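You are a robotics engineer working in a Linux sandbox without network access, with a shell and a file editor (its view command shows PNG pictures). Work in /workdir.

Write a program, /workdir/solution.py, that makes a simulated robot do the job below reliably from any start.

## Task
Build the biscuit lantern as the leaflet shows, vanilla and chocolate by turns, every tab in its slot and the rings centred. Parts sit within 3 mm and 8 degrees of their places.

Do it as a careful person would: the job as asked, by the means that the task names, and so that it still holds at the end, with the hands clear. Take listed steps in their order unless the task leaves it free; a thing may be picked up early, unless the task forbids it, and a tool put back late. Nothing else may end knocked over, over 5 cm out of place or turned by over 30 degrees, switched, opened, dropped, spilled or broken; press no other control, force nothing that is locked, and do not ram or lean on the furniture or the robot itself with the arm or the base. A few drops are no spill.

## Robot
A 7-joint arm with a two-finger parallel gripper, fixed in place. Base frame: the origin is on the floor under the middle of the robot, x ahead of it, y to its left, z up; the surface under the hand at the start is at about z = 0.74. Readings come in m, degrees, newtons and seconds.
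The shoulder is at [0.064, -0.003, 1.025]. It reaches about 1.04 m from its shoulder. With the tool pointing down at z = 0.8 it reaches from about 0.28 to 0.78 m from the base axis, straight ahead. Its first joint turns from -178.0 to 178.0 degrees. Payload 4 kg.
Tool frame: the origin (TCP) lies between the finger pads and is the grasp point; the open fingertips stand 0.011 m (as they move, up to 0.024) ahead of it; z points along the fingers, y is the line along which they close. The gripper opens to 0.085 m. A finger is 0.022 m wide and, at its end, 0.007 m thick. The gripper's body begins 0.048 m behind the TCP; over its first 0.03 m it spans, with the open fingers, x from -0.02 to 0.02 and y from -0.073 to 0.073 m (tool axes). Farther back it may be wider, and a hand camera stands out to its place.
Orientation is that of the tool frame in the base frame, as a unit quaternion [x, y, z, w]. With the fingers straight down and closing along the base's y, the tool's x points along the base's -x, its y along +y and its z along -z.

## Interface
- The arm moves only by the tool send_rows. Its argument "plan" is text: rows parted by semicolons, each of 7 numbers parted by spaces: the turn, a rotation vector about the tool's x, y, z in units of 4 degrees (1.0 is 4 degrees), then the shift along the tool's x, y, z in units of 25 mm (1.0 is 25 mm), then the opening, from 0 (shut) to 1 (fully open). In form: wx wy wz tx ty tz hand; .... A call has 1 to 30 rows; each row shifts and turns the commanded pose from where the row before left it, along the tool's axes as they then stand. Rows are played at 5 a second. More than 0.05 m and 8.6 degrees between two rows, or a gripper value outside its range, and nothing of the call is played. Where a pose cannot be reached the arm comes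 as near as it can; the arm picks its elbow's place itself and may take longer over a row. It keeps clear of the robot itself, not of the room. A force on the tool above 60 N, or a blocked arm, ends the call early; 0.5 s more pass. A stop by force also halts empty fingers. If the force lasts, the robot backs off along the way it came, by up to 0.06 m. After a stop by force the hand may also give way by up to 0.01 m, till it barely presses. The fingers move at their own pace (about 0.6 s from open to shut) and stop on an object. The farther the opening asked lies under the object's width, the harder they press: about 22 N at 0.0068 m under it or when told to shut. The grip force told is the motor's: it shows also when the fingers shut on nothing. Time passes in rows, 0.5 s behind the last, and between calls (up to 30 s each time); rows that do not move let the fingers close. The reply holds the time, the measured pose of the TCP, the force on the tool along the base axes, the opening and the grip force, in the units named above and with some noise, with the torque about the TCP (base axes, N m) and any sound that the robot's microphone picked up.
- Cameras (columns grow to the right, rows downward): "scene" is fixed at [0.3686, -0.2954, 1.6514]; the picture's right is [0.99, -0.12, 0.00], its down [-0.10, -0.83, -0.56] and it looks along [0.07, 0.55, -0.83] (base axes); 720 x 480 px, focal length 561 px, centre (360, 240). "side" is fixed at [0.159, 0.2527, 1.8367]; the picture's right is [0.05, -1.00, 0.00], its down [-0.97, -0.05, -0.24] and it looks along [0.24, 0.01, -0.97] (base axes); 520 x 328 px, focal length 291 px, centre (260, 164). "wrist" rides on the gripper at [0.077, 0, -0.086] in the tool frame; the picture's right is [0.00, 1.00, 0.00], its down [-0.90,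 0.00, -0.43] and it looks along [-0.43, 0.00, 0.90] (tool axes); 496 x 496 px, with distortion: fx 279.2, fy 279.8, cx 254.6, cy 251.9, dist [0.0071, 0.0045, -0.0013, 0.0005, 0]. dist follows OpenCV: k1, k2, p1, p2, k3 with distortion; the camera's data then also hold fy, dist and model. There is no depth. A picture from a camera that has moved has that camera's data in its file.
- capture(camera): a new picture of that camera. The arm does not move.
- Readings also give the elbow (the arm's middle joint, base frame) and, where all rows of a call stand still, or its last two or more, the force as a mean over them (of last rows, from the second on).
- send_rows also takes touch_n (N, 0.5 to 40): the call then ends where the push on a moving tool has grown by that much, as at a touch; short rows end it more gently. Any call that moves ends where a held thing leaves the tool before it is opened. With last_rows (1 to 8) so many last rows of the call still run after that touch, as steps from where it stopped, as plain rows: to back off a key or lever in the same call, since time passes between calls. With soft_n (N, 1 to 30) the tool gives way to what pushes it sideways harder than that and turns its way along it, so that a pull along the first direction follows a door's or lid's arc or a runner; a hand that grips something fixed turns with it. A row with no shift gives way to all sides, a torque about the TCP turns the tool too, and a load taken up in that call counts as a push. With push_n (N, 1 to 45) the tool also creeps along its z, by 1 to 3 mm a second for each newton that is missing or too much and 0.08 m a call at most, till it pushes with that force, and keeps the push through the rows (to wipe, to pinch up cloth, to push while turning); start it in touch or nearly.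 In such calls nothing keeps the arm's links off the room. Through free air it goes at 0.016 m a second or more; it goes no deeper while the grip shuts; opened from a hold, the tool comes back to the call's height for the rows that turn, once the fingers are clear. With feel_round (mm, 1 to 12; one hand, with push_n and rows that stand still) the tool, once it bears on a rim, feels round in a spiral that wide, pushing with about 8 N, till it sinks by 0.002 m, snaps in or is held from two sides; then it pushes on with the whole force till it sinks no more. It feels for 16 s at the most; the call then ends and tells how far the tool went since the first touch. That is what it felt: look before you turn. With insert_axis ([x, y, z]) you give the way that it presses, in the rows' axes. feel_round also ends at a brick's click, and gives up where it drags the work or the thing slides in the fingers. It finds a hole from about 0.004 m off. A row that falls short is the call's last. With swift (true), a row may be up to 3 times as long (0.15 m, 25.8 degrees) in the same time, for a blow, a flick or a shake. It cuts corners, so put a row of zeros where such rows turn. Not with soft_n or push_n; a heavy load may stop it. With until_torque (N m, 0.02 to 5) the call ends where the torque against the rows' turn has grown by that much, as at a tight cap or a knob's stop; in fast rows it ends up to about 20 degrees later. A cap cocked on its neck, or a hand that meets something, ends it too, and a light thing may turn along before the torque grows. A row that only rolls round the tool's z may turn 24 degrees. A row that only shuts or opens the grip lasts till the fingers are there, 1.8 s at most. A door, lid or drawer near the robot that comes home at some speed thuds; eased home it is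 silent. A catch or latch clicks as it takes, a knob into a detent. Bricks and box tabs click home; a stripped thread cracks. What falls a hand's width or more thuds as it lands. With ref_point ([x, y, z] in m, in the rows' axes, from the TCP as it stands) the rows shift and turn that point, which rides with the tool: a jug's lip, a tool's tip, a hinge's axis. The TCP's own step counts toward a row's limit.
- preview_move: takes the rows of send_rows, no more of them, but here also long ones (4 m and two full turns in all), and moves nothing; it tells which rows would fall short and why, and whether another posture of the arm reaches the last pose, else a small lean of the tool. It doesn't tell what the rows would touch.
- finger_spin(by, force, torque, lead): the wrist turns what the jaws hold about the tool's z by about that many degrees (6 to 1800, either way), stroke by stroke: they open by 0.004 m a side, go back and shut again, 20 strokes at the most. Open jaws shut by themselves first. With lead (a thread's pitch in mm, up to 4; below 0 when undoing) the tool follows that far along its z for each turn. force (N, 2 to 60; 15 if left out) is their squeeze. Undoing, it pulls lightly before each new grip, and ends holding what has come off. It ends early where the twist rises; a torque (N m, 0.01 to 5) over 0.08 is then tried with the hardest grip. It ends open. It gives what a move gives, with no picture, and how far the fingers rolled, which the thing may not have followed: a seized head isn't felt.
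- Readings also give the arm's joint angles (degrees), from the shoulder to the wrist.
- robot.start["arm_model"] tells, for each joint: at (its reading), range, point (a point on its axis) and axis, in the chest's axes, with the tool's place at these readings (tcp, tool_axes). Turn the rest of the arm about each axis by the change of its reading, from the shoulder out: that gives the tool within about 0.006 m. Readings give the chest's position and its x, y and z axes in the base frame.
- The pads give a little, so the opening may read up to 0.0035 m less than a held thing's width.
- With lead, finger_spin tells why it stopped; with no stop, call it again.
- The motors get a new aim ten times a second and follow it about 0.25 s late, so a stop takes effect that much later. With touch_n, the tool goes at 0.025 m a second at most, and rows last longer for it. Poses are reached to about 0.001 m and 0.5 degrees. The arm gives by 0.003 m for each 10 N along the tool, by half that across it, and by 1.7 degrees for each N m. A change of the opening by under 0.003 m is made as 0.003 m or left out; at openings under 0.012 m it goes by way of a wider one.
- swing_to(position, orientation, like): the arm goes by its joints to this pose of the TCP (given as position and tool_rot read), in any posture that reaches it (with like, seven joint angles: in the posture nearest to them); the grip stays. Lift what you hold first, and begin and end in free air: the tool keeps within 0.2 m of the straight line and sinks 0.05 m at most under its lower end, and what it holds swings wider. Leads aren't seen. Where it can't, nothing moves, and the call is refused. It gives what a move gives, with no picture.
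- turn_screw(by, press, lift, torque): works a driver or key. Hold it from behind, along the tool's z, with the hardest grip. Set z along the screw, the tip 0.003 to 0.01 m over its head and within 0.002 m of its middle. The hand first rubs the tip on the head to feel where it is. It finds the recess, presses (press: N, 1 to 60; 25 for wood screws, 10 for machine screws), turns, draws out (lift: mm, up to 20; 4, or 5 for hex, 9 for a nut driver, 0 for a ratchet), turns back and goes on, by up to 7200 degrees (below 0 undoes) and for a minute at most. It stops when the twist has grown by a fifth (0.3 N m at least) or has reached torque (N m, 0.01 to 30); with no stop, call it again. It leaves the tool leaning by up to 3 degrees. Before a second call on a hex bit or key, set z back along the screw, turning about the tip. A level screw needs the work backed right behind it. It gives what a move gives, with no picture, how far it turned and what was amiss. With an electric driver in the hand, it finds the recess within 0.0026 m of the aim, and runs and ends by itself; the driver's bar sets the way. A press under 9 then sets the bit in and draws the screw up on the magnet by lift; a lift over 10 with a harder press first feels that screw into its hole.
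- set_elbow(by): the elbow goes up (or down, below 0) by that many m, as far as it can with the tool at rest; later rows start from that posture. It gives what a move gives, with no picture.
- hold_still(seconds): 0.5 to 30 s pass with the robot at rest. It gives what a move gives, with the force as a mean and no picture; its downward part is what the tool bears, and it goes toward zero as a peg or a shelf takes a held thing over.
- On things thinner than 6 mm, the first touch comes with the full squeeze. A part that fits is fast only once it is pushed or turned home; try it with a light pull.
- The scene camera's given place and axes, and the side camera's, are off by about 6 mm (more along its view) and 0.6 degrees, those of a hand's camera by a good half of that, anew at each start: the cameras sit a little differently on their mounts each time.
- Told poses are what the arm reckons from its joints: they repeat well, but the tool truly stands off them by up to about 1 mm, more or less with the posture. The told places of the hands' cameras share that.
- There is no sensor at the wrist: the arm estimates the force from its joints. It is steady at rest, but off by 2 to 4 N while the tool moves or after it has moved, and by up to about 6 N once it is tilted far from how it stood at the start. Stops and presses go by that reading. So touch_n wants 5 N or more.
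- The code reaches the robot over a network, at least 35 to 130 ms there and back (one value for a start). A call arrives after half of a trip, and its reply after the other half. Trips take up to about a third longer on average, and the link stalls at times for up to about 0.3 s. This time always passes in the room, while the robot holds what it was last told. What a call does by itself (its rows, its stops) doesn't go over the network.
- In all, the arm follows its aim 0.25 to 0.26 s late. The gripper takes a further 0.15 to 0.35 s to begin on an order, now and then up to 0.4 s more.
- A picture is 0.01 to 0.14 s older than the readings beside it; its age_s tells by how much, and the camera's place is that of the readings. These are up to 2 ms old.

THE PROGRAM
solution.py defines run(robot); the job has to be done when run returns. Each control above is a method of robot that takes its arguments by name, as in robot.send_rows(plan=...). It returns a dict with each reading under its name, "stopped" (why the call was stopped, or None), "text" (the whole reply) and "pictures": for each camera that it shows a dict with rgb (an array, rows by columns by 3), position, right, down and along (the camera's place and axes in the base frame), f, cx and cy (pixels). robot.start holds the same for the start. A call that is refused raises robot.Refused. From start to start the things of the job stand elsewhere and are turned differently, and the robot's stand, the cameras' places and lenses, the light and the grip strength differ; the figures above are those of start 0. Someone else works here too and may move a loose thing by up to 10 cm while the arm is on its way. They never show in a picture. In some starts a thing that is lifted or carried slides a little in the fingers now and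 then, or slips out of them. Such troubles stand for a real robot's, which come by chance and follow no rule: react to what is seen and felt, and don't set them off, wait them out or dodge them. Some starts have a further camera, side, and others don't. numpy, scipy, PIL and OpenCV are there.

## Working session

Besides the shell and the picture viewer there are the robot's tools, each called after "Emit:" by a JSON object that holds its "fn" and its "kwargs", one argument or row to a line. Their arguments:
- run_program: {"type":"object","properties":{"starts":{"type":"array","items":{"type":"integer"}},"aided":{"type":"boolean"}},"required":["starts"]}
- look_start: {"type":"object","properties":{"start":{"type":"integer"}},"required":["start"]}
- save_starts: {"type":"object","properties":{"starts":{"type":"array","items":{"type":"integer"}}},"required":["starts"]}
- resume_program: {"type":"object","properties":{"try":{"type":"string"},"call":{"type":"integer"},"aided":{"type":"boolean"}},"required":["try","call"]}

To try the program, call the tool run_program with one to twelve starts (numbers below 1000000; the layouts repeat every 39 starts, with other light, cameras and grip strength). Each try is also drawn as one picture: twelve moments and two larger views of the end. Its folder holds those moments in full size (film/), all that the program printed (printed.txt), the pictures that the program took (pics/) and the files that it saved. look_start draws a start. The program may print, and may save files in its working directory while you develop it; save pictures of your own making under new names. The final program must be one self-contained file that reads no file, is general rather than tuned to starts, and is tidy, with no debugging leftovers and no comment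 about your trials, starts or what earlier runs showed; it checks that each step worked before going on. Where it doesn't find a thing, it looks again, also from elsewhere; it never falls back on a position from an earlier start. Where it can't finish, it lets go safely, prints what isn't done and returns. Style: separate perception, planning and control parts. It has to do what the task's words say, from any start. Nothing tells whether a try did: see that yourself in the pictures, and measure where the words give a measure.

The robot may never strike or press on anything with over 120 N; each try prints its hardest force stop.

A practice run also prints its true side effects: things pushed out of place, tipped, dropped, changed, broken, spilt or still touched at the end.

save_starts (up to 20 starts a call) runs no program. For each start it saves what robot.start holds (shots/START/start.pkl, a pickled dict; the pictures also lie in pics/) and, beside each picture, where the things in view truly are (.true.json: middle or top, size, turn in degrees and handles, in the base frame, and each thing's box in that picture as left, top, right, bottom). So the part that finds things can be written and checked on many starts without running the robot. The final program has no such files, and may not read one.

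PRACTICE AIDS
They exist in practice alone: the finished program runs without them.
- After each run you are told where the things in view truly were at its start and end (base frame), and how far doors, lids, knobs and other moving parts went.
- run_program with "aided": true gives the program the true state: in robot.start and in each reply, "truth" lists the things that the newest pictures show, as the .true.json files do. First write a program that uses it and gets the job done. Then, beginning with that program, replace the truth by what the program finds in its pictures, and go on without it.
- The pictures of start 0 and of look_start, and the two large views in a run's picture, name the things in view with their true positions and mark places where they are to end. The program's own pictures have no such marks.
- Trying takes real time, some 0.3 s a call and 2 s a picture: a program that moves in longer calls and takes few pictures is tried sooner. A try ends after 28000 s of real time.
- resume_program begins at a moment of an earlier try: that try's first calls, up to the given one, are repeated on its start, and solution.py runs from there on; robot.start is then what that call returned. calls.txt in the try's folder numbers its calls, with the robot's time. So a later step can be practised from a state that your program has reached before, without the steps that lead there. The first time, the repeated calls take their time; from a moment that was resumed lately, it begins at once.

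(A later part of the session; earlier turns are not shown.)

View /workdir/v/a.png

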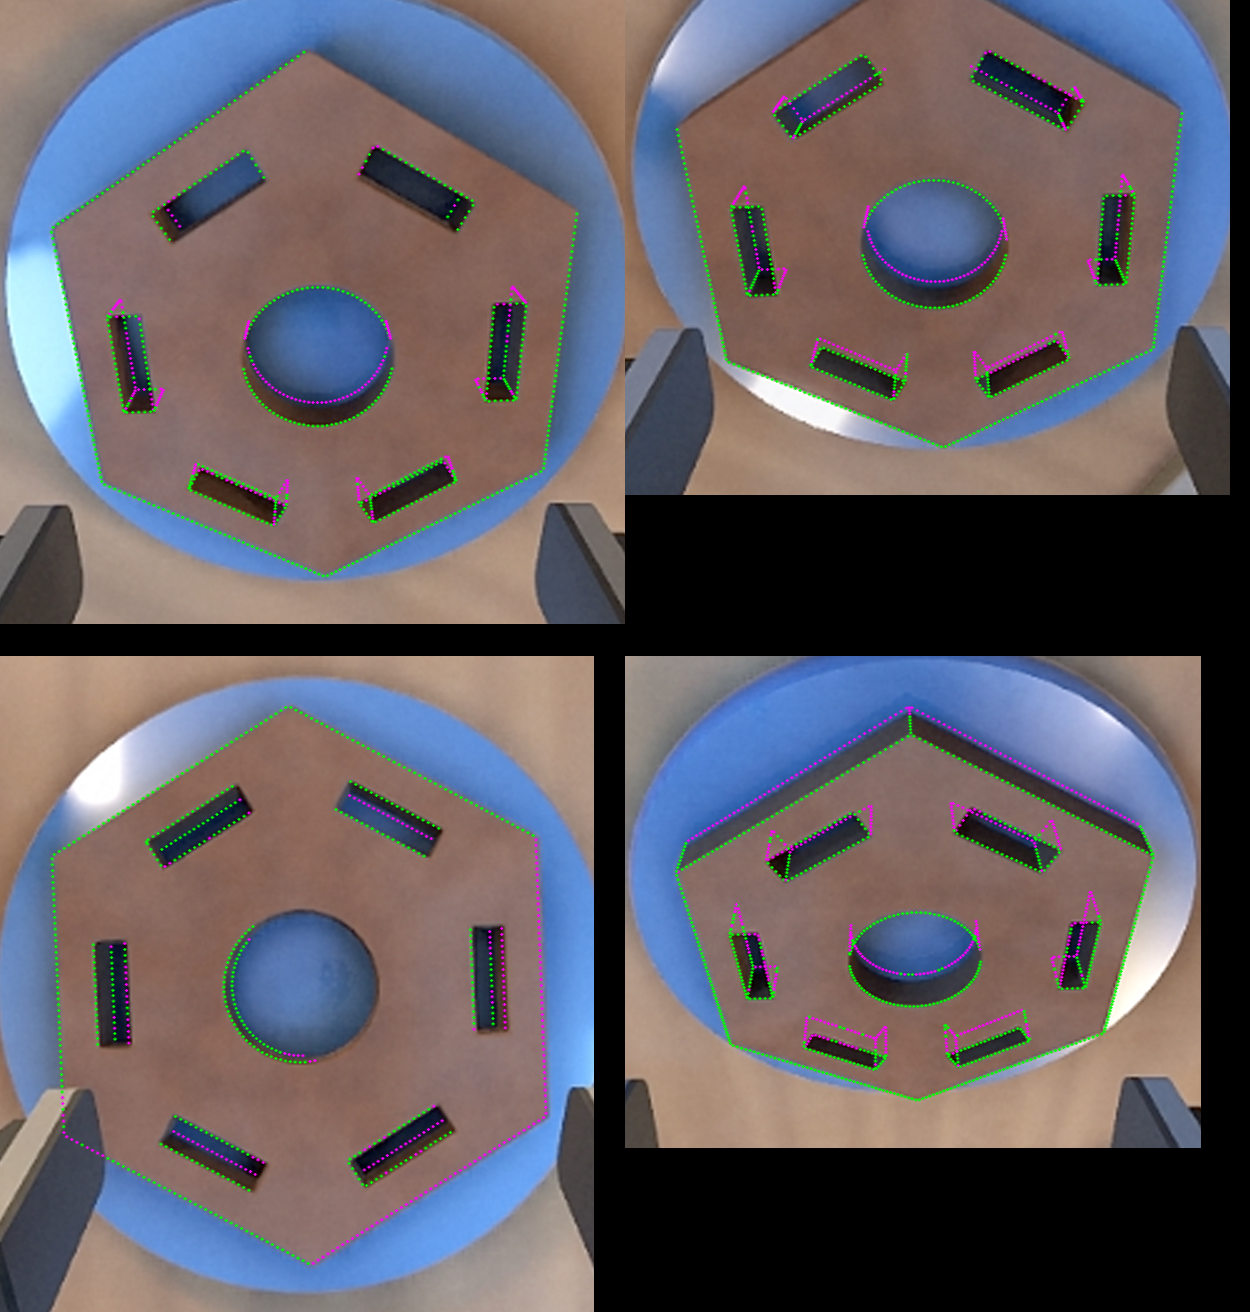

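```bash
cd /workdir; ls; ls src runs v | head -100; cat lib0.py; cat src/a_geometry.py
```

```text
cal8.pkl
dev.py
exp1.py
exp2.py
exp3.py
exp4.py
kin.py
lib0.py
mont.py
pics
rect.pkl
runs
shots
solution.py
src
start0
t_cal.py
t_col.py
truth.py
v
runs:
003_start9
004_start9
005_start8
006_start8
007_start8

src:
a_geometry.py
b_solids.py
d_vision.py

v:
a.png
b.png
c.png
leaf0.png
sc0.png
sc12.png
sc18.png
sc24.png
sc30.png
sc36.png
sc6.png
import numpy as np, cv2, pickle, time
from scipy.spatial.transform import Rotation as Rot

def down_rot(yaw):
    """tool pointing down; the hand camera stands at -yaw side, looks towards yaw (deg)"""
    return Rot.from_euler('z', yaw, degrees=True).as_matrix() @ np.diag([-1., 1., -1.])

def back(pic, uv, z):
    d = pic['along'] + pic['right']*(uv[0]-pic['cx'])/pic['f'] + pic['down']*(uv[1]-pic['cy'])/pic.get('fy', pic['f'])
    return pic['position'] + d*(z-pic['position'][2])/d[2]

class Arm:
    def __init__(s, robot):
        s.r = robot; s.last = robot.start; s.grip = min(1., robot.start['grip_width']/0.085); s.n = 0
        s.p = np.array(s.last['position']); s.R = Rot.from_quat(s.last['tool_rot']).as_matrix()
    def meas(s):
        return np.array(s.last['position']), Rot.from_quat(s.last['tool_rot']).as_matrix()
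    def rows(s, p, R, step=0.04, turn=8., n=None):
        rv = Rot.from_matrix(s.R.T@R).as_rotvec()
        n = n or int(max(1, np.ceil(np.linalg.norm(p-s.p)/step), np.ceil(np.degrees(np.linalg.norm(rv))/turn)))
        out = []; Rc = s.R
        for i in range(n):
            out.append(np.r_[np.degrees(rv)/n/4, Rc.T@(p-s.p)/n/0.025])
            Rc = Rc@Rot.from_rotvec(rv/n).as_matrix()
        return out
    def send(s, rows, **kw):
        for k in range(0, len(rows), 30):
            s.last = s.r.send_rows(plan='; '.join(' '.join('%.5f'%v for v in r)+' %.4f'%s.grip for r in rows[k:k+30]), **kw)
        return s.last
    def go(s, p, R=None, grip=None, step=0.04, turn=8., show=False, **kw):
        p = np.array(p, float); R = s.R if R is None else R
        if grip is not None: s.grip = grip
        s.send(s.rows(p, R, step, turn), **kw)
        s.p, s.R = p, R
        mp, mR = s.meas()
        print('go', p.round(4), 'err mm', ((mp-p)*1e3).round(1), 'deg', np.degrees(Rot.from_matrix(mR@R.T).as_rotvec()).round(2), 'F', s.last['contact_force'], 'w', s.last['grip_width'], s.last['stopped'], list(s.last.get('pictures', {})), s.last['joint angles'])
        if show: print(s.last['text'])
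        if s.last['stopped']: s.p, s.R = mp, mR
        return s.last
    def cap(s, cam='wrist', name=None):
        r = s.r.capture(camera=cam)
        s.n += 1
        pickle.dump(r, open('cap_%s.pkl' % (name or '%03d'%s.n), 'wb'))
        return r
    def look_from(s, cam, target, yaw):
        """tool pose such that the wrist camera is at cam and looks at target, picture's right level"""
        al = np.array(target, float)-cam; al /= np.linalg.norm(al)
        h = np.array([np.cos(np.radians(yaw)), np.sin(np.radians(yaw)), 0])
        right = np.cross([0, 0, 1.], h); right -= al*(right@al); right /= np.linalg.norm(right)
        dn = np.cross(al, right)
        C = np.c_[right, dn, al]
        T = np.c_[[0, 1., 0], [-0.9026, 0, -0.4304], [-0.4304, 0, 0.9026]]
        R = Rot.from_matrix(C@T.T).as_matrix()
        return np.array(cam)-R@[0.077, 0, -0.086], R

def ik(p, R):
    a, b = 0.4207, 0.3144
    d = np.array(p)-0.3095*R[:, 2]-[0.06, 0, 1.0247]
    c = (d@d-a*a-b*b)/(2*a*b)
    j4 = np.arccos(np.clip(c, -1, 1)); j1 = np.arctan2(d[1], d[0])
    j2 = np.arctan2(np.hypot(d[0], d[1]), d[2])-np.arctan2(b*np.sin(j4), a+b*np.cos(j4))
    M = Rot.from_euler('ZY', [j1, j2+j4]).as_matrix().T@R@np.diag([-1, -1, 1.])
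    e = Rot.from_matrix(M).as_euler('ZYZ')
    if abs(e[0]) > np.pi/2: e = np.array([e[0]+np.pi, -e[1], e[2]+np.pi])
    e = (e+np.pi) % (2*np.pi)-np.pi
    return np.degrees([j1, j2, 0, j4, -e[0], e[1], -e[2]]), np.linalg.norm(d)

class Arm2(Arm):
    def swing(s, p, R):
        s.last = s.r.swing_to(position=[float(v) for v in p], orientation=[float(v) for v in Rot.from_matrix(R).as_quat()], like=[float(v) for v in ik(p, R)[0]])
        s.rep(p, R)
    def rep(s, p, R):
        mp, mR = s.meas()
        print('%.1f'%s.last['clock'], np.round(p, 4), 'e', ((mp-p)*1e3).round(1), np.degrees(Rot.from_matrix(mR@R.T).as_rotvec()).round(2), 'F', s.last['contact_force'], 'w', s.last['grip_width'], s.last['grasp_force'], s.last['stopped'], np.round(s.last['joint angles']).astype(int))
    def go(s, p, R=None, grip=None, step=0.04, turn=8., fine=0, **kw):
        p = np.array(p, float); s.p, s.R = s.meas(); R = s.R if R is None else R
        if grip is not None: s.grip = grip
        j7 = s.last['joint angles'][6]; tj = ik(p, R)[0][6]
        if abs(tj-j7) > 150:
            mid = s.R@Rot.from_euler('z', -(tj-j7)/2, degrees=True).as_matrix()
            s.send(s.rows(s.p, mid, step, 20)); s.p, s.R = s.meas()
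        s.send(s.rows(p, R, step, turn)+([] if kw else [np.zeros(6)]), **kw); s.rep(p, R)
        for i in range(fine):
            s.p, s.R = s.meas(); s.send(s.rows(p, R)+[np.zeros(6)]); s.rep(p, R)
        return s.last
    def hand(s, w):
        s.grip = w/0.085; s.send([np.zeros(6)]*3); s.rep(*s.meas())
    def cap(s, cam='wrist', name=None):
        r = s.r.capture(camera=cam); s.n += 1
        r['state'] = {k: s.last[k] for k in ('position', 'tool_rot', 'grip_width', 'joint angles')}
        pickle.dump(r, open('cap_%s.pkl' % (name or '%03d'%s.n), 'wb'))
        return r
    def view(s, tg, d, yaw, lean, **kw):
        """camera looks at tg from distance d, towards yaw, lean degrees from straight down"""
        h = np.array([np.cos(np.radians(yaw)), np.sin(np.radians(yaw)), 0])
        al = h*np.sin(np.radians(lean))-np.array([0, 0, np.cos(np.radians(lean))])
        p, R = s.look_from(np.array(tg)-al*d, tg, yaw)
        s.go(p, R, **kw); return s.cap()
"""Builds the biscuit lantern: candle, windows, roof, rings, leaves and finial, in the leaflet's order.

Parts of this file: geometry, shapes, perception, planning, control, and the job itself.
Lengths are in metres and angles in degrees unless said otherwise; poses are 4 x 4 matrices.
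"""
import itertools

import cv2
import numpy as np
from scipy.spatial import ConvexHull
from scipy.spatial.transform import Rotation

# ======================================================================================================================
# Geometry
# ======================================================================================================================

MM = 0.001
UP = np.array([0.0, 0.0, 1.0])


def unit(v):
    v = np.asarray(v, float)
    return v / np.maximum(np.linalg.norm(v, axis=-1, keepdims=True), 1e-12)


def wrap(angle, period=360.0):
    return (angle + period / 2) % period - period / 2


def heading(angle):
    return np.array([np.cos(np.radians(angle)), np.sin(np.radians(angle)), 0.0])


def bearing(v):
    return float(np.degrees(np.arctan2(v[1], v[0])))


def angle_between(a, b):
    return float(np.degrees(np.arccos(np.clip(unit(a) @ unit(b), -1, 1))))


def frame(position=(0, 0, 0), axes=None):
    pose = np.eye(4)
    pose[:3, 3] = position
    if axes is not None:
        pose[:3, :3] = axes
    return pose


def shift(x=0.0, y=0.0, z=0.0):
    return frame((x, y, z))


def turn(x=0.0, y=0.0, z=0.0):
    """The pose that turns by the rotation vector (x, y, z)."""
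    return frame(axes=cv2.Rodrigues(np.radians([float(x), float(y), float(z)]))[0])


def turn_of(pose):
    return Rotation.from_matrix(pose[:3, :3]).as_rotvec(degrees=True)


def inverse(pose):
    return frame(-pose[:3, :3].T @ pose[:3, 3], pose[:3, :3].T)


def carry(pose, points):
    return np.asarray(points, float) @ pose[:3, :3].T + pose[:3, 3]


def raised(pose, height):
    return shift(z=height) @ pose


def nudged(pose, change):
    """The pose shifted by change[:3] and turned about its own origin by change[3:], both in the outer axes."""
    return frame(pose[:3, 3] + change[:3], turn(*change[3:6])[:3, :3] @ pose[:3, :3])


def difference(pose, other):
    """The change that nudges `other` into `pose`."""
    return np.r_[pose[:3, 3] - other[:3, 3], turn_of(frame(axes=pose[:3, :3] @ other[:3, :3].T))]


def distance(pose, other):
    return float(np.linalg.norm(pose[:3, 3] - other[:3, 3]))


def tilt_of(pose):
    return angle_between(pose[:3, 2], UP)


def turn_onto(a, b):
    """The shortest turn that takes direction a to direction b."""
    axis = np.cross(a, b)
    if np.linalg.norm(axis) < 1e-9:
        axis = np.cross(a, [0.6, 0.8, 0.0] if abs(a[2]) > 0.5 else UP)
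    return turn(*(unit(axis) * angle_between(a, b)))


def levelled(pose):
    """The same pose with its z axis set upright."""
    return frame(pose[:3, 3], turn_onto(pose[:3, 2], UP)[:3, :3] @ pose[:3, :3])
```

```bash
cd /workdir; cat src/b_solids.py; cat src/d_vision.py; cat dev.py; cat t_cal.py; cat truth.py mont.py
```

```text
# ======================================================================================================================
# Shapes
# ======================================================================================================================

class Solid:
    """A lump with flat faces. A face is a list of loops: its outline, anticlockwise from outside, then its holes."""

    def __init__(self, faces, spacing=1.5 * MM):
        self.faces = [[np.asarray(loop, float) for loop in face] for face in faces]
        self.normals = unit([np.cross(f[0], np.roll(f[0], -1, 0)).sum(0) for f in self.faces])
        self.corners = np.unique(np.vstack([f[0] for f in self.faces]).round(6), axis=0)
        self.planes = np.unique(ConvexHull(self.corners).equations.round(6), axis=0)
        edges = {}
        for face, normal in zip(self.faces, self.normals):
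            for loop in face:
                for a, b in zip(loop, np.roll(loop, -1, 0)):
                    key = tuple(sorted((tuple(a.round(6) + 0.0), tuple(b.round(6) + 0.0))))
                    edges.setdefault(key, []).append((a, b, normal))
        marks = []
        for sides in edges.values():
            if len(sides) == 2 and sides[0][2] @ sides[1][2] < 0.9995:
                (a, b, left), (_, _, right) = sides
                count = max(1, round(np.linalg.norm(b - a) / spacing))
                marks += [np.r_[a + (b - a) * (k + 0.5) / count, unit(b - a), left, right] for k in range(count)]
        self.marks = np.array(marks)

    def moved(self, pose):
        return Solid([[carry(pose, loop) for loop in face] for face in self.faces])


def walls(lower, upper):
    n = len(lower)
    return [[[lower[i], lower[(i + 1) % n], upper[(i + 1) % n], upper[i]]] for i in range(n)]


def at_height(outline, z):
    return np.c_[outline, np.full(len(outline), z)]


def loft(loops):
    """A solid through a stack of anticlockwise loops."""
    faces = [[loops[0][::-1]], [loops[-1]]]
    for lower, upper in zip(loops, loops[1:]):
        faces += walls(lower, upper)
    return Solid(faces)


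def prism(outline, z0, z1, holes=()):
    loops = [np.asarray(outline, float)] + [np.asarray(hole, float)[::-1] for hole in holes]
    faces = [[at_height(loop, z1) for loop in loops], [at_height(loop, z0)[::-1] for loop in loops]]
    for loop in loops:
        faces += walls(at_height(loop, z0), at_height(loop, z1))
    return Solid(faces)


def circle(radius, count=32):
    angles = np.arange(count) * 2 * np.pi / count
    return radius * np.c_[np.cos(angles), np.sin(angles)]


def rectangle(x0, x1, y0, y1):
    return np.array([[x0, y0], [x1, y0], [x1, y1], [x0, y1]], float)


def box(x0, x1, y0, y1, z0, z1):
    return prism(rectangle(x0, x1, y0, y1), z0, z1)


def lathe(profile, count=24):
    """A round solid from (radius, height) pairs, from the foot up."""
    return loft([at_height(circle(radius, count), z) for radius, z in profile])


def slab(outline, thickness):
    """An upright plate: the outline lies in x and z, the thickness along y."""
    return prism(outline, -thickness / 2, thickness / 2).moved(turn(x=90))


def mirrored(half):
    """A symmetric outline from its right half, given from the foot up."""
    half = np.asarray(half, float)
    return np.vstack([half, (half[half[:, 0] > 0] * [-1, 1])[::-1]])


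class Shape:
    """What a kind of thing looks like: its solids and its colour."""

    def __init__(self, solids, colour=None):
        self.solids = solids
        self.colour = colour
        self.marks = np.vstack([solid.marks for solid in solids])
        self.owner = np.concatenate([np.full(len(solid.marks), k) for k, solid in enumerate(solids)])
        self.corners = np.vstack([solid.corners for solid in solids])
        self.middle = (self.corners.min(0) + self.corners.max(0)) / 2
        self.radius = np.linalg.norm(self.corners - self.middle, axis=1).max()

    def gap(self, points):
        """How far points (in the shape's axes) lie outside it, at least."""
        return np.min([(points @ s.planes[:, :3].T + s.planes[:, 3]).max(1) for s in self.solids], 0)

    def hides(self, eye, points, solids=None):
        """Whether the shape stands between the eye and each point (all in the shape's axes)."""
        hidden = np.zeros(len(points), bool)
        for solid in solids or self.solids:
            normals, offsets = solid.planes[:, :3], solid.planes[:, 3]
            slope = (points - eye) @ normals.T
            cut = -(normals @ eye + offsets) / np.where(np.abs(slope) < 1e-12, 1e-12, slope)
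            enter = np.where(slope < 0, cut, 0).max(1)
            leave = np.where(slope >= 0, cut, 0.993).min(1)
            hidden |= enter < np.minimum(leave, 0.993)
        return hidden


# ======================================================================================================================
# Perception: pictures and model fitting
# ======================================================================================================================

class Camera:
    """Where the hand's camera truly sits, as a correction to its told place."""

    def __init__(self):
        self.correction = np.eye(4)


class View:
    """One picture, with its camera's data and, for the hand's camera, the state of the hand."""

    def __init__(self, picture, camera=None, tool=None, opening=None):
        self.rgb = np.asarray(picture["rgb"], np.float32)
        self.size = np.array(self.rgb.shape[1::-1])
        self.focal = np.array([picture["f"], picture.get("fy", picture["f"])])
        self.centre = np.array([picture["cx"], picture["cy"]]) - 0.5
        self.lens = np.asarray(picture.get("dist", np.zeros(5)), float)
        axes = np.c_[picture["right"], picture["down"], picture["along"]]
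        self.told = frame(picture["position"], Rotation.from_matrix(axes).as_matrix())
        self.camera = camera or Camera()
        self.tool = tool
        self.opening = opening
        self.smooth = cv2.GaussianBlur(self.rgb, (0, 0), 0.6)
        self.colours = {}

    @property
    def pose(self):
        return self.told @ self.camera.correction

    def pixels(self, points):
        """Pixels of points given in the camera's axes."""
        x, y = np.moveaxis(points[..., :2] / np.maximum(points[..., 2:], 0.01), -1, 0)
        k1, k2, p1, p2, k3 = self.lens
        r2 = np.minimum(x * x + y * y, 3.0)
        scale = 1 + r2 * (k1 + r2 * (k2 + r2 * k3))
        u = x * scale + 2 * p1 * x * y + p2 * (r2 + 2 * x * x)
        v = y * scale + 2 * p2 * x * y + p1 * (r2 + 2 * y * y)
        return np.stack([u, v], -1) * self.focal + self.centre

    def project(self, points):
        return self.pixels(carry(inverse(self.pose), points))

    def rays(self, pixels):
        matrix = np.array([[self.focal[0], 0, self.centre[0]], [0, self.focal[1], self.centre[1]], [0, 0, 1]])
        flat = cv2.undistortPoints(np.asarray(pixels, float).reshape(-1, 1, 2), matrix, self.lens).reshape(-1, 2)
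        return unit(np.c_[flat, np.ones(len(flat))] @ self.pose[:3, :3].T)

    def on_level(self, pixels, z):
        """Where the rays of these pixels meet the level z."""
        rays, eye = self.rays(pixels), self.pose[:3, 3]
        return eye + rays * (z - eye[2]) / np.minimum(rays[:, 2:], -1e-3)

    def shows(self, pixels, margin=0):
        return np.all((pixels >= margin) & (pixels <= self.size - 1 - margin), axis=-1)


def sample(image, pixels):
    flat = np.asarray(pixels, np.float32).reshape(-1, 2)
    rows = -(-len(flat) // 1000)
    grid = np.resize(flat, (rows, 1000, 2))
    values = cv2.remap(image, grid, None, cv2.INTER_LINEAR, borderMode=cv2.BORDER_REPLICATE)
    return values.reshape((rows * 1000,) + image.shape[2:])[:len(flat)].reshape(pixels.shape[:-1] + image.shape[2:])


def in_sight(view, points, blockers):
    """Which points (base frame) the view shows past the blockers, a list of (shape, pose)."""
    eye = view.pose[:3, 3]
    local = carry(inverse(view.pose), points)
    seen = (local[:, 2] > 0.02) & view.shows(view.pixels(local), 4)
    rays = unit(points - eye)
    for shape, pose in blockers:
        middle = carry(pose, shape.middle) - eye
        near = seen & (middle @ middle - (rays @ middle) ** 2 < shape.radius ** 2)
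        if near.any():
            back = inverse(pose)
            seen[near] = ~shape.hides(carry(back, eye), carry(back, points[near]))
    return seen


def outline_marks(view, shape, pose, blockers, creases):
    """The shape's edge marks that the view should show: points, directions, and which of them lie on its outline."""
    eye = carry(inverse(pose), view.pose[:3, 3])
    points, along, left, right = np.split(shape.marks, 4, 1)
    towards = unit(eye - points)
    facing = np.c_[(left * towards).sum(1), (right * towards).sum(1)]
    rim = facing[:, 0] * facing[:, 1] < 0
    sharp = (left * right).sum(1) < 0.8
    keep = rim | (sharp & (facing.min(1) > 0.12) & creases)
    keep &= ~sharp | (facing.max(1) > 0.12)
    keep &= np.abs((along * towards).sum(1)) < 0.95
    if len(shape.solids) > 1:
        for k, solid in enumerate(shape.solids):
            others = keep & (shape.owner != k)
            keep[others] = ~shape.hides(eye, points[others], [solid])
    keep[keep] = in_sight(view, carry(pose, points[keep]), blockers)
    along = along * np.where(facing[:, :1] > 0, 1, -1)
    return points[keep], along[keep], rim[keep]


class Sighting:
    """The edges of one shape in one view: where the model puts them and where the picture has them."""

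    def __init__(self, view, shape, pose, blockers, reach, creases=True):
        self.view = view
        self.points, along, self.rim = outline_marks(view, shape, pose, blockers, creases)
        self.count = len(self.points)
        if self.count:
            self._search(shape, pose, along, reach)

    def _search(self, shape, pose, along, reach):
        view, step = self.view, 0.5
        self.expected = view.project(carry(pose, self.points))
        tangent = unit(view.project(carry(pose, self.points + along * 0.1 * MM)) - self.expected)
        self.normal = np.c_[-tangent[:, 1], tangent[:, 0]]
        offsets = np.arange(-reach - 3, reach + 3.01, step)
        line = self.expected[:, None] + offsets[:, None] * self.normal[:, None]
        profile = np.mean([sample(view.smooth, line + side * tangent[:, None]) for side in (-1, 0, 1)], 0)
        contrast = np.linalg.norm(np.gradient(profile, step, axis=1), axis=2)
        merit = np.minimum(contrast / (profile.mean(2) + 30) / 0.08, 4) ** 0.5
        if shape.colour:
            inside = sample(colour_map(view, shape.colour), line)
            drop = np.roll(inside, 4, 1) - np.roll(inside, -4, 1)
            merit *= np.where(self.rim[:, None], np.clip(0.35 + drop, 0.05, 1), 0.5)
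        peak = (contrast >= np.roll(contrast, 1, 1)) & (contrast > np.roll(contrast, -1, 1)) & (contrast > 1.5)
        merit *= peak & (np.abs(offsets) <= reach)
        best = (merit * np.exp(-0.5 * (offsets / (0.7 * reach)) ** 2)).argmax(1).clip(1, len(offsets) - 2)
        rows = np.arange(self.count)
        before, at, after = (contrast[rows, best + k] for k in (-1, 0, 1))
        fine = np.clip(0.5 * (before - after) / np.minimum(before - 2 * at + after, -1e-6), -0.5, 0.5)
        self.offset = offsets[best] + fine * step
        self.weight = np.minimum(merit[rows, best], 1.0)

    def errors(self, placing):
        """How far (px) the found edges lie outside the model's, were the shape at `placing` in the camera's axes."""
        moved = self.view.pixels(carry(placing, self.points)) - self.expected
        return self.offset - (moved * self.normal).sum(1)


class Fit:
    """The result of an alignment: the values found, their spread, and the share of edges that the pictures bear out."""

    def __init__(self, values, covariance, support, count):
        self.values = values
        self.covariance = covariance
        self.support = support
        self.count = count


def align(subjects, spread, reaches, creases=True, start=None):
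    """Finds the values that lay the models' edges on the pictures' edges.

    subjects(values) lists (view, shape, pose, blockers); spread is how far each value may be from zero.
    """
    spread = np.asarray(spread, float)
    values = np.zeros(len(spread)) if start is None else np.array(start, float)

    def placings(at):
        return [inverse(view.pose) @ pose for view, _, pose, _ in subjects(at)]

    covariance, support, count = np.diag(spread ** 2), 0.0, 0
    for reach in reaches:
        sightings = [Sighting(*subject, reach, creases and reach < 5) for subject in subjects(values)]
        used = [k for k, sighting in enumerate(sightings) if sighting.count]
        if not used:
            return Fit(values, covariance, 0.0, 0)

        def errors(at):
            placed = placings(at)
            return np.concatenate([sightings[k].errors(placed[k]) for k in used])

        weight = np.concatenate([sightings[k].weight for k in used])
        base = errors(values)
        slopes = np.array([(base - errors(values + step)) / 1e-3 for step in np.diag(spread) * 1e-3]).T
        change = np.zeros(len(values))
        for scale in np.geomspace(reach, max(reach / 5, 0.5), 6):
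            left = base - slopes @ change
            trust = weight / (1 + (left / scale) ** 2) ** 2 / (4 * max(scale, 0.5) ** 2)
            system = slopes.T @ (slopes * trust[:, None]) + np.eye(len(values))
            change = np.linalg.solve(system, slopes.T @ (trust * base) - values / spread)
        values = values + change * spread
        covariance = np.linalg.inv(system) * np.outer(spread, spread)
        support = float(np.mean((np.abs(errors(values)) < 1.0) & (weight > 0.15)))
        count = len(base)
    return Fit(values, covariance, support, count)


import glob,pickle,sys
for _f in sorted(glob.glob('/workdir/src/*.py')):
    exec(compile(open(_f).read(),_f,'exec'))
from mont import mont,load
np.set_printoptions(precision=3,suppress=True,linewidth=170)
if 'colour_map' not in globals():
    def colour_map(view,c):
        if not view.colours:
            L=np.log(cv2.GaussianBlur(view.rgb,(0,0),1.0)+8);f=L[...,0]-1.8*L[...,1]+0.8*L[...,2]
            f-=np.median(f[view.rgb.mean(2)>60]);view.colours={'chocolate':np.clip((f-.08)/.1,0,1),'vanilla':np.clip((-f-.08)/.1,0,1)}
        return view.colours[c]
def capview(f,cam=None):
    r=pickle.load(open(f,'rb'));st=r['state'];n,p=list(r['pictures'].items())[0]
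    return View(p,cam,frame(st['position'],Rotation.from_quat(st['tool_rot']).as_matrix()),st['grip_width'])
def overlay(view,items,scale=3,crop=True,blockers=(),reach=2,pad=20,gamma=0.75):
    im=cv2.resize((255*(view.rgb[:,:,::-1]/255)**gamma).astype(np.uint8),None,fx=scale,fy=scale,interpolation=cv2.INTER_CUBIC)
    allp=[]
    for shape,pose in items:
        s=Sighting(view,shape,pose,list(blockers),reach)
        if not s.count: continue
        allp.append(s.expected)
        for p,o,w,rim in zip(s.expected,s.offset,s.weight,s.rim):
            q=((p+.5)*scale-.5)
            cv2.circle(im,(int(q[0]*16),int(q[1]*16)),14,(0,255,0) if abs(o)<1 and w>.15 else (255,0,255),-1,cv2.LINE_AA,4)
    if crop and allp:
        p=np.vstack(allp);a=np.maximum((p.min(0)-pad)*scale,0).astype(int);b=((p.max(0)+pad)*scale).astype(int)
        im=im[a[1]:b[1],a[0]:b[0]]
    return im.copy()
from dev import *
cam=Camera()
V=[capview('runs/005_start8/cap_%03d.pkl'%i,cam) for i in range(1,12)]
M=[inverse(v.tool)@v.told for v in V]
print(np.mean([m[:3,3] for m in M],0)*1e3,np.std([m[:3,3] for m in M],0)*1e3,np.mean([m[:3,:3] for m in M],0).round(5).tolist())
def hexshape(a=62,r=48.4,L=27,W=8,hole=19.5,h=14):
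    slots=[carry(turn(z=60*k),at_height(rectangle(r-W/2,r+W/2,-L/2,L/2),0))[:,:2]*MM for k in range(6)]
    out=carry(turn(z=30),at_height(circle(a/np.cos(np.pi/6),6),0))[:,:2]*MM
    return Shape([prism(out,-h*MM,0,slots+[circle(hole*MM)])],'chocolate')
S=hexshape()
B0=frame((0.446,0.305,0.764))@turn(z=45)
def subj(x):
    cam.correction=nudged(np.eye(4),x[:6]);B=nudged(B0,x[6:12])
    return [(v,S,B,[]) for v in V]
sp=[.005,.005,.015,.5,.5,.5,.01,.01,.005,.2,.2,5]
x0=np.zeros(12);x0[2]=-0.008
f=align(subj,sp,[14,10,6,4,3,2,2],start=x0)
print(f.values*([1e3]*3+[1]*3+[1e3]*3+[1]*3),np.sqrt(np.diag(f.covariance))*([1e3]*3+[1]*3+[1e3]*3+[1]*3),f.support,f.count)
subj(f.values);B=nudged(B0,f.values[6:12])
mont([overlay(V[i],[(S,B)],2.5) for i in (0,3,6,9)],'v/a.png',2,1)
for v in V:
    g=align(lambda x:[(v,S,nudged(B,x),[])],[.002,.002,.002,.01,.01,1],[3,2,2]);print(g.values*([1e3]*3+[1]*3),round(g.support,2))
pickle.dump((cam.correction,B),open('cal8.pkl','wb'))
# metric check: rectify top plane
acc=[]
for v in V[:9]:
    g=np.arange(-80,80,0.125)*MM;X,Y=np.meshgrid(g,g);P=carry(B,np.stack([X,Y,0*X],-1));acc.append(sample(v.rgb,v.project(P)))
im=np.median(acc,0);cv2.imwrite('v/b.png',im[:,:,::-1]);pickle.dump(im,open('rect.pkl','wb'))
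import json,glob,pickle,numpy as np
def things(i):
    out=[]
    for c in ('scene','wrist','side'):
        try: t=json.load(open(f'/workdir/shots/{i}/pics/000_{c}.true.json'))['things']
        except FileNotFoundError: continue
        for a in t:
            if not any(b['name']==a['name'] and b.get('centre')==a.get('centre') for b in out): out.append(a)
    return out
def start(i): return pickle.load(open(f'/workdir/shots/{i}/start.pkl','rb'))
import sys,pickle,cv2,numpy as np,glob
def load(f):
    if f.endswith('.pkl'):
        r=pickle.load(open(f,'rb'))
        p=list(r['pictures'].values())[0] if 'pictures' in r else r
        return p['rgb'][:,:,::-1].copy()
    return cv2.imread(f)
def mont(ims,out,cols=2,scale=1.5,labels=None):
    ims=[cv2.resize(i,None,fx=scale,fy=scale,interpolation=cv2.INTER_CUBIC) for i in ims]
    h=max(i.shape[0] for i in ims);w=max(i.shape[1] for i in ims)
    rows=(len(ims)+cols-1)//cols
    o=np.zeros((rows*h,cols*w,3),np.uint8)
    for k,i in enumerate(ims):
        if labels: cv2.putText(i,str(labels[k]),(4,16),0,0.55,(0,255,0),1,cv2.LINE_AA)
        o[k//cols*h:k//cols*h+i.shape[0],k%cols*w:k%cols*w+i.shape[1]]=i
    cv2.imwrite(out,o)
if __name__=='__main__':
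    out,cols,scale=sys.argv[1],int(sys.argv[2]),float(sys.argv[3])
    fs=sys.argv[4:]
    mont([load(f) for f in fs],out,cols,scale,[f.split('/')[-1] for f in fs])
```

View /workdir/v/b.png

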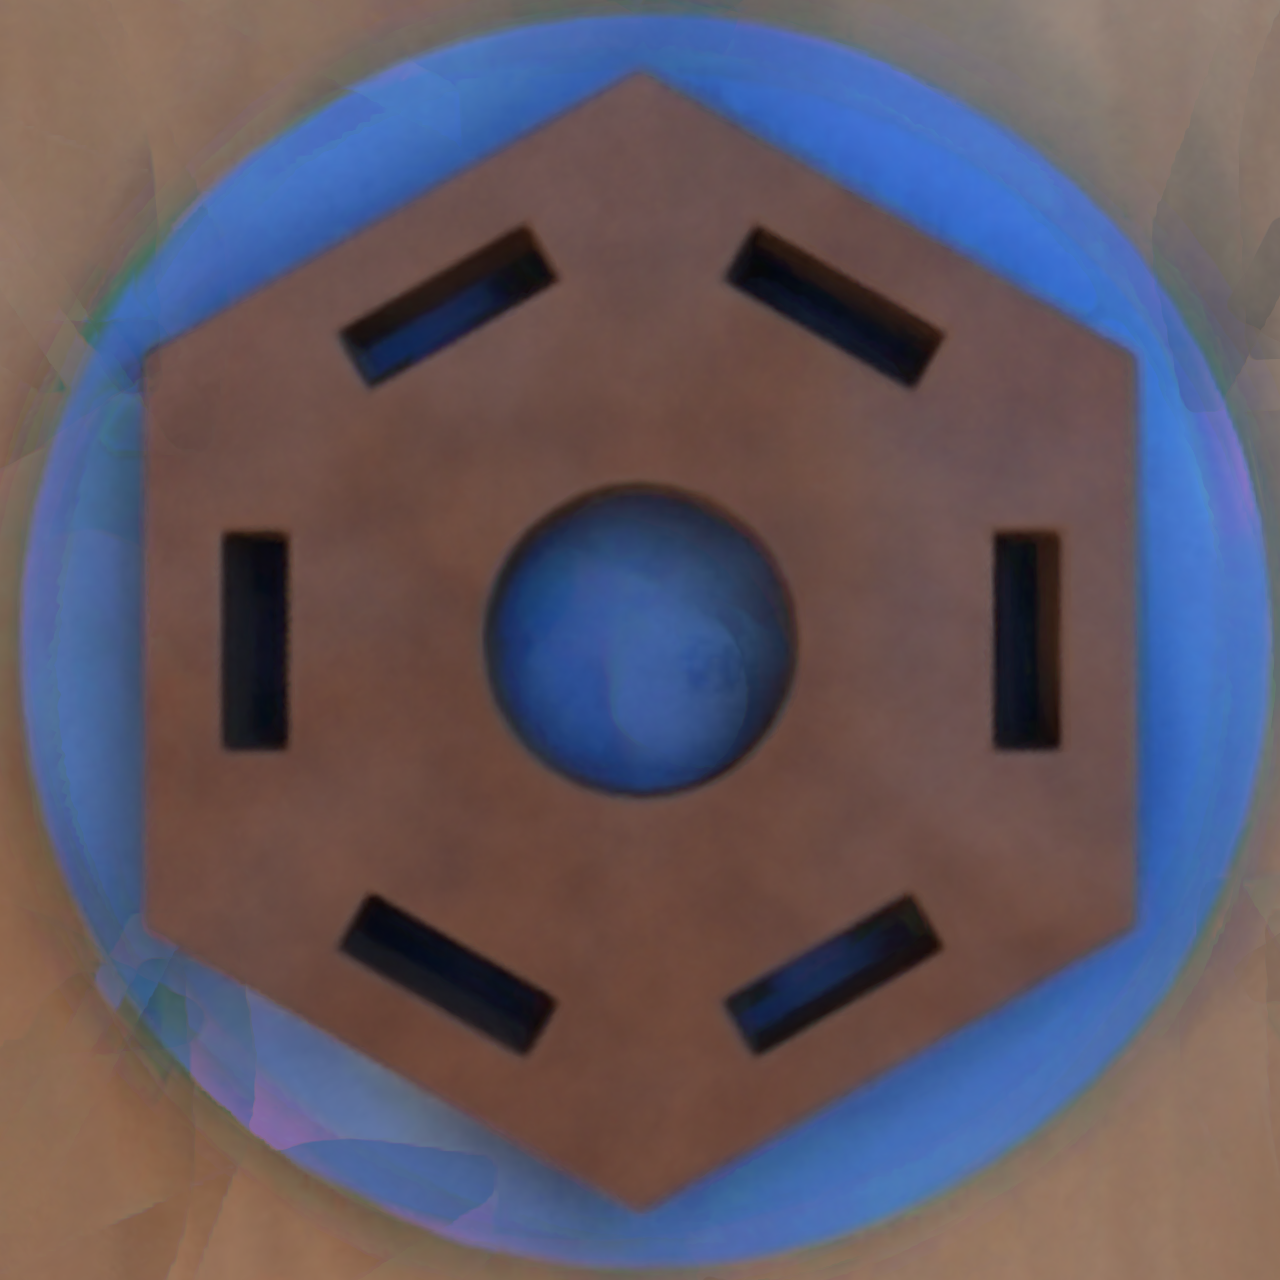

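View /workdir/start0/pics/000_scene.png

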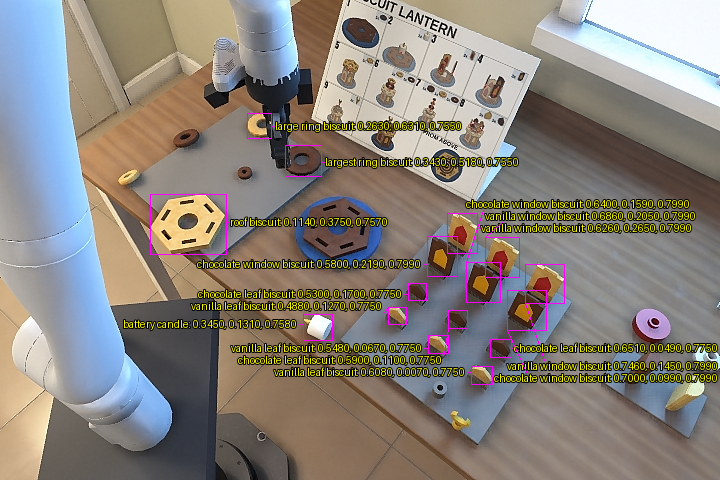

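View /workdir/v/a.png

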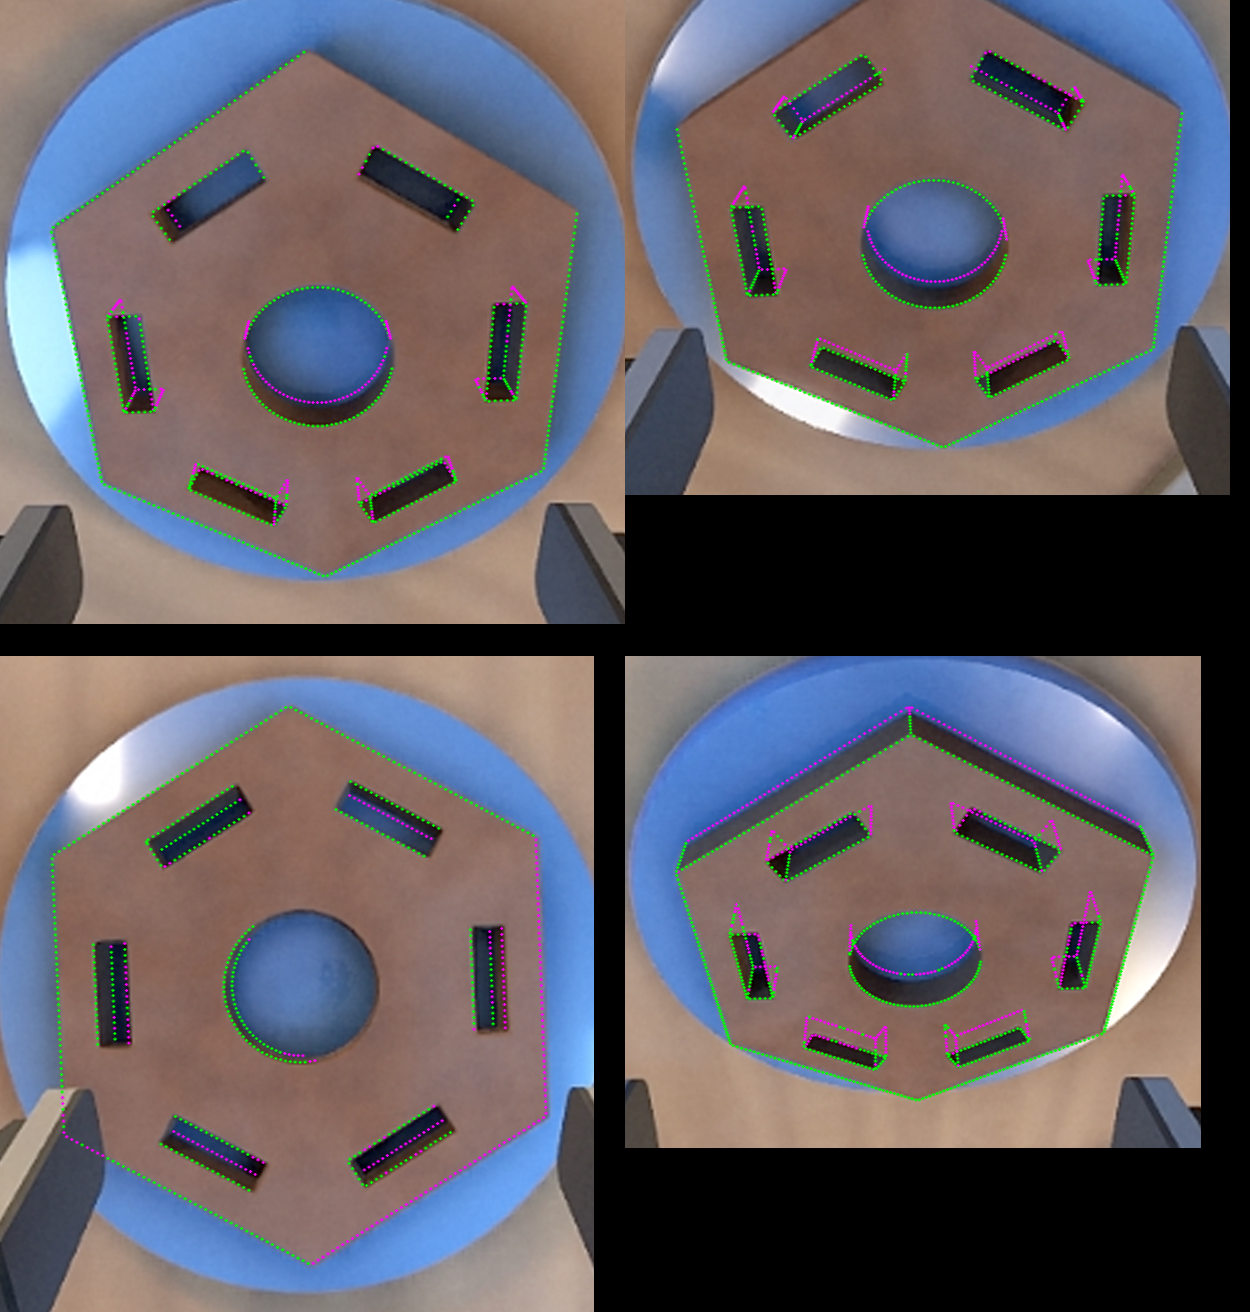

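```bash
cd /workdir; python3 mont.py v/a.png 3 1.0 runs/005_start8/cap_0{12,14,16,18,20,22,24,26,28}.pkl; ls runs/004_start9 runs/006_start8 runs/007_start8
```

```text
runs/004_start9:
calls.txt
cap_001.pkl
cap_002.pkl
cap_003.pkl
cap_004.pkl
cap_005.pkl
cap_006.pkl
cap_007.pkl
cap_008.pkl
cap_009.pkl
cap_010.pkl
cap_011.pkl
cap_012.pkl
cap_013.pkl
cap_014.pkl
cap_015.pkl
cap_016.pkl
cap_017.pkl
cap_018.pkl
film
film.png
pics
printed.txt
solution.py

runs/006_start8:
calls.txt
cap_001.pkl
cap_002.pkl
cap_003.pkl
cap_004.pkl
cap_005.pkl
film
film.png
pics
printed.txt
solution.py

runs/007_start8:
calls.txt
cap_001.pkl
cap_002.pkl
cap_003.pkl
cap_004.pkl
cap_005.pkl
cap_006.pkl
cap_007.pkl
film
film.png
pics
printed.txt
solution.py
```

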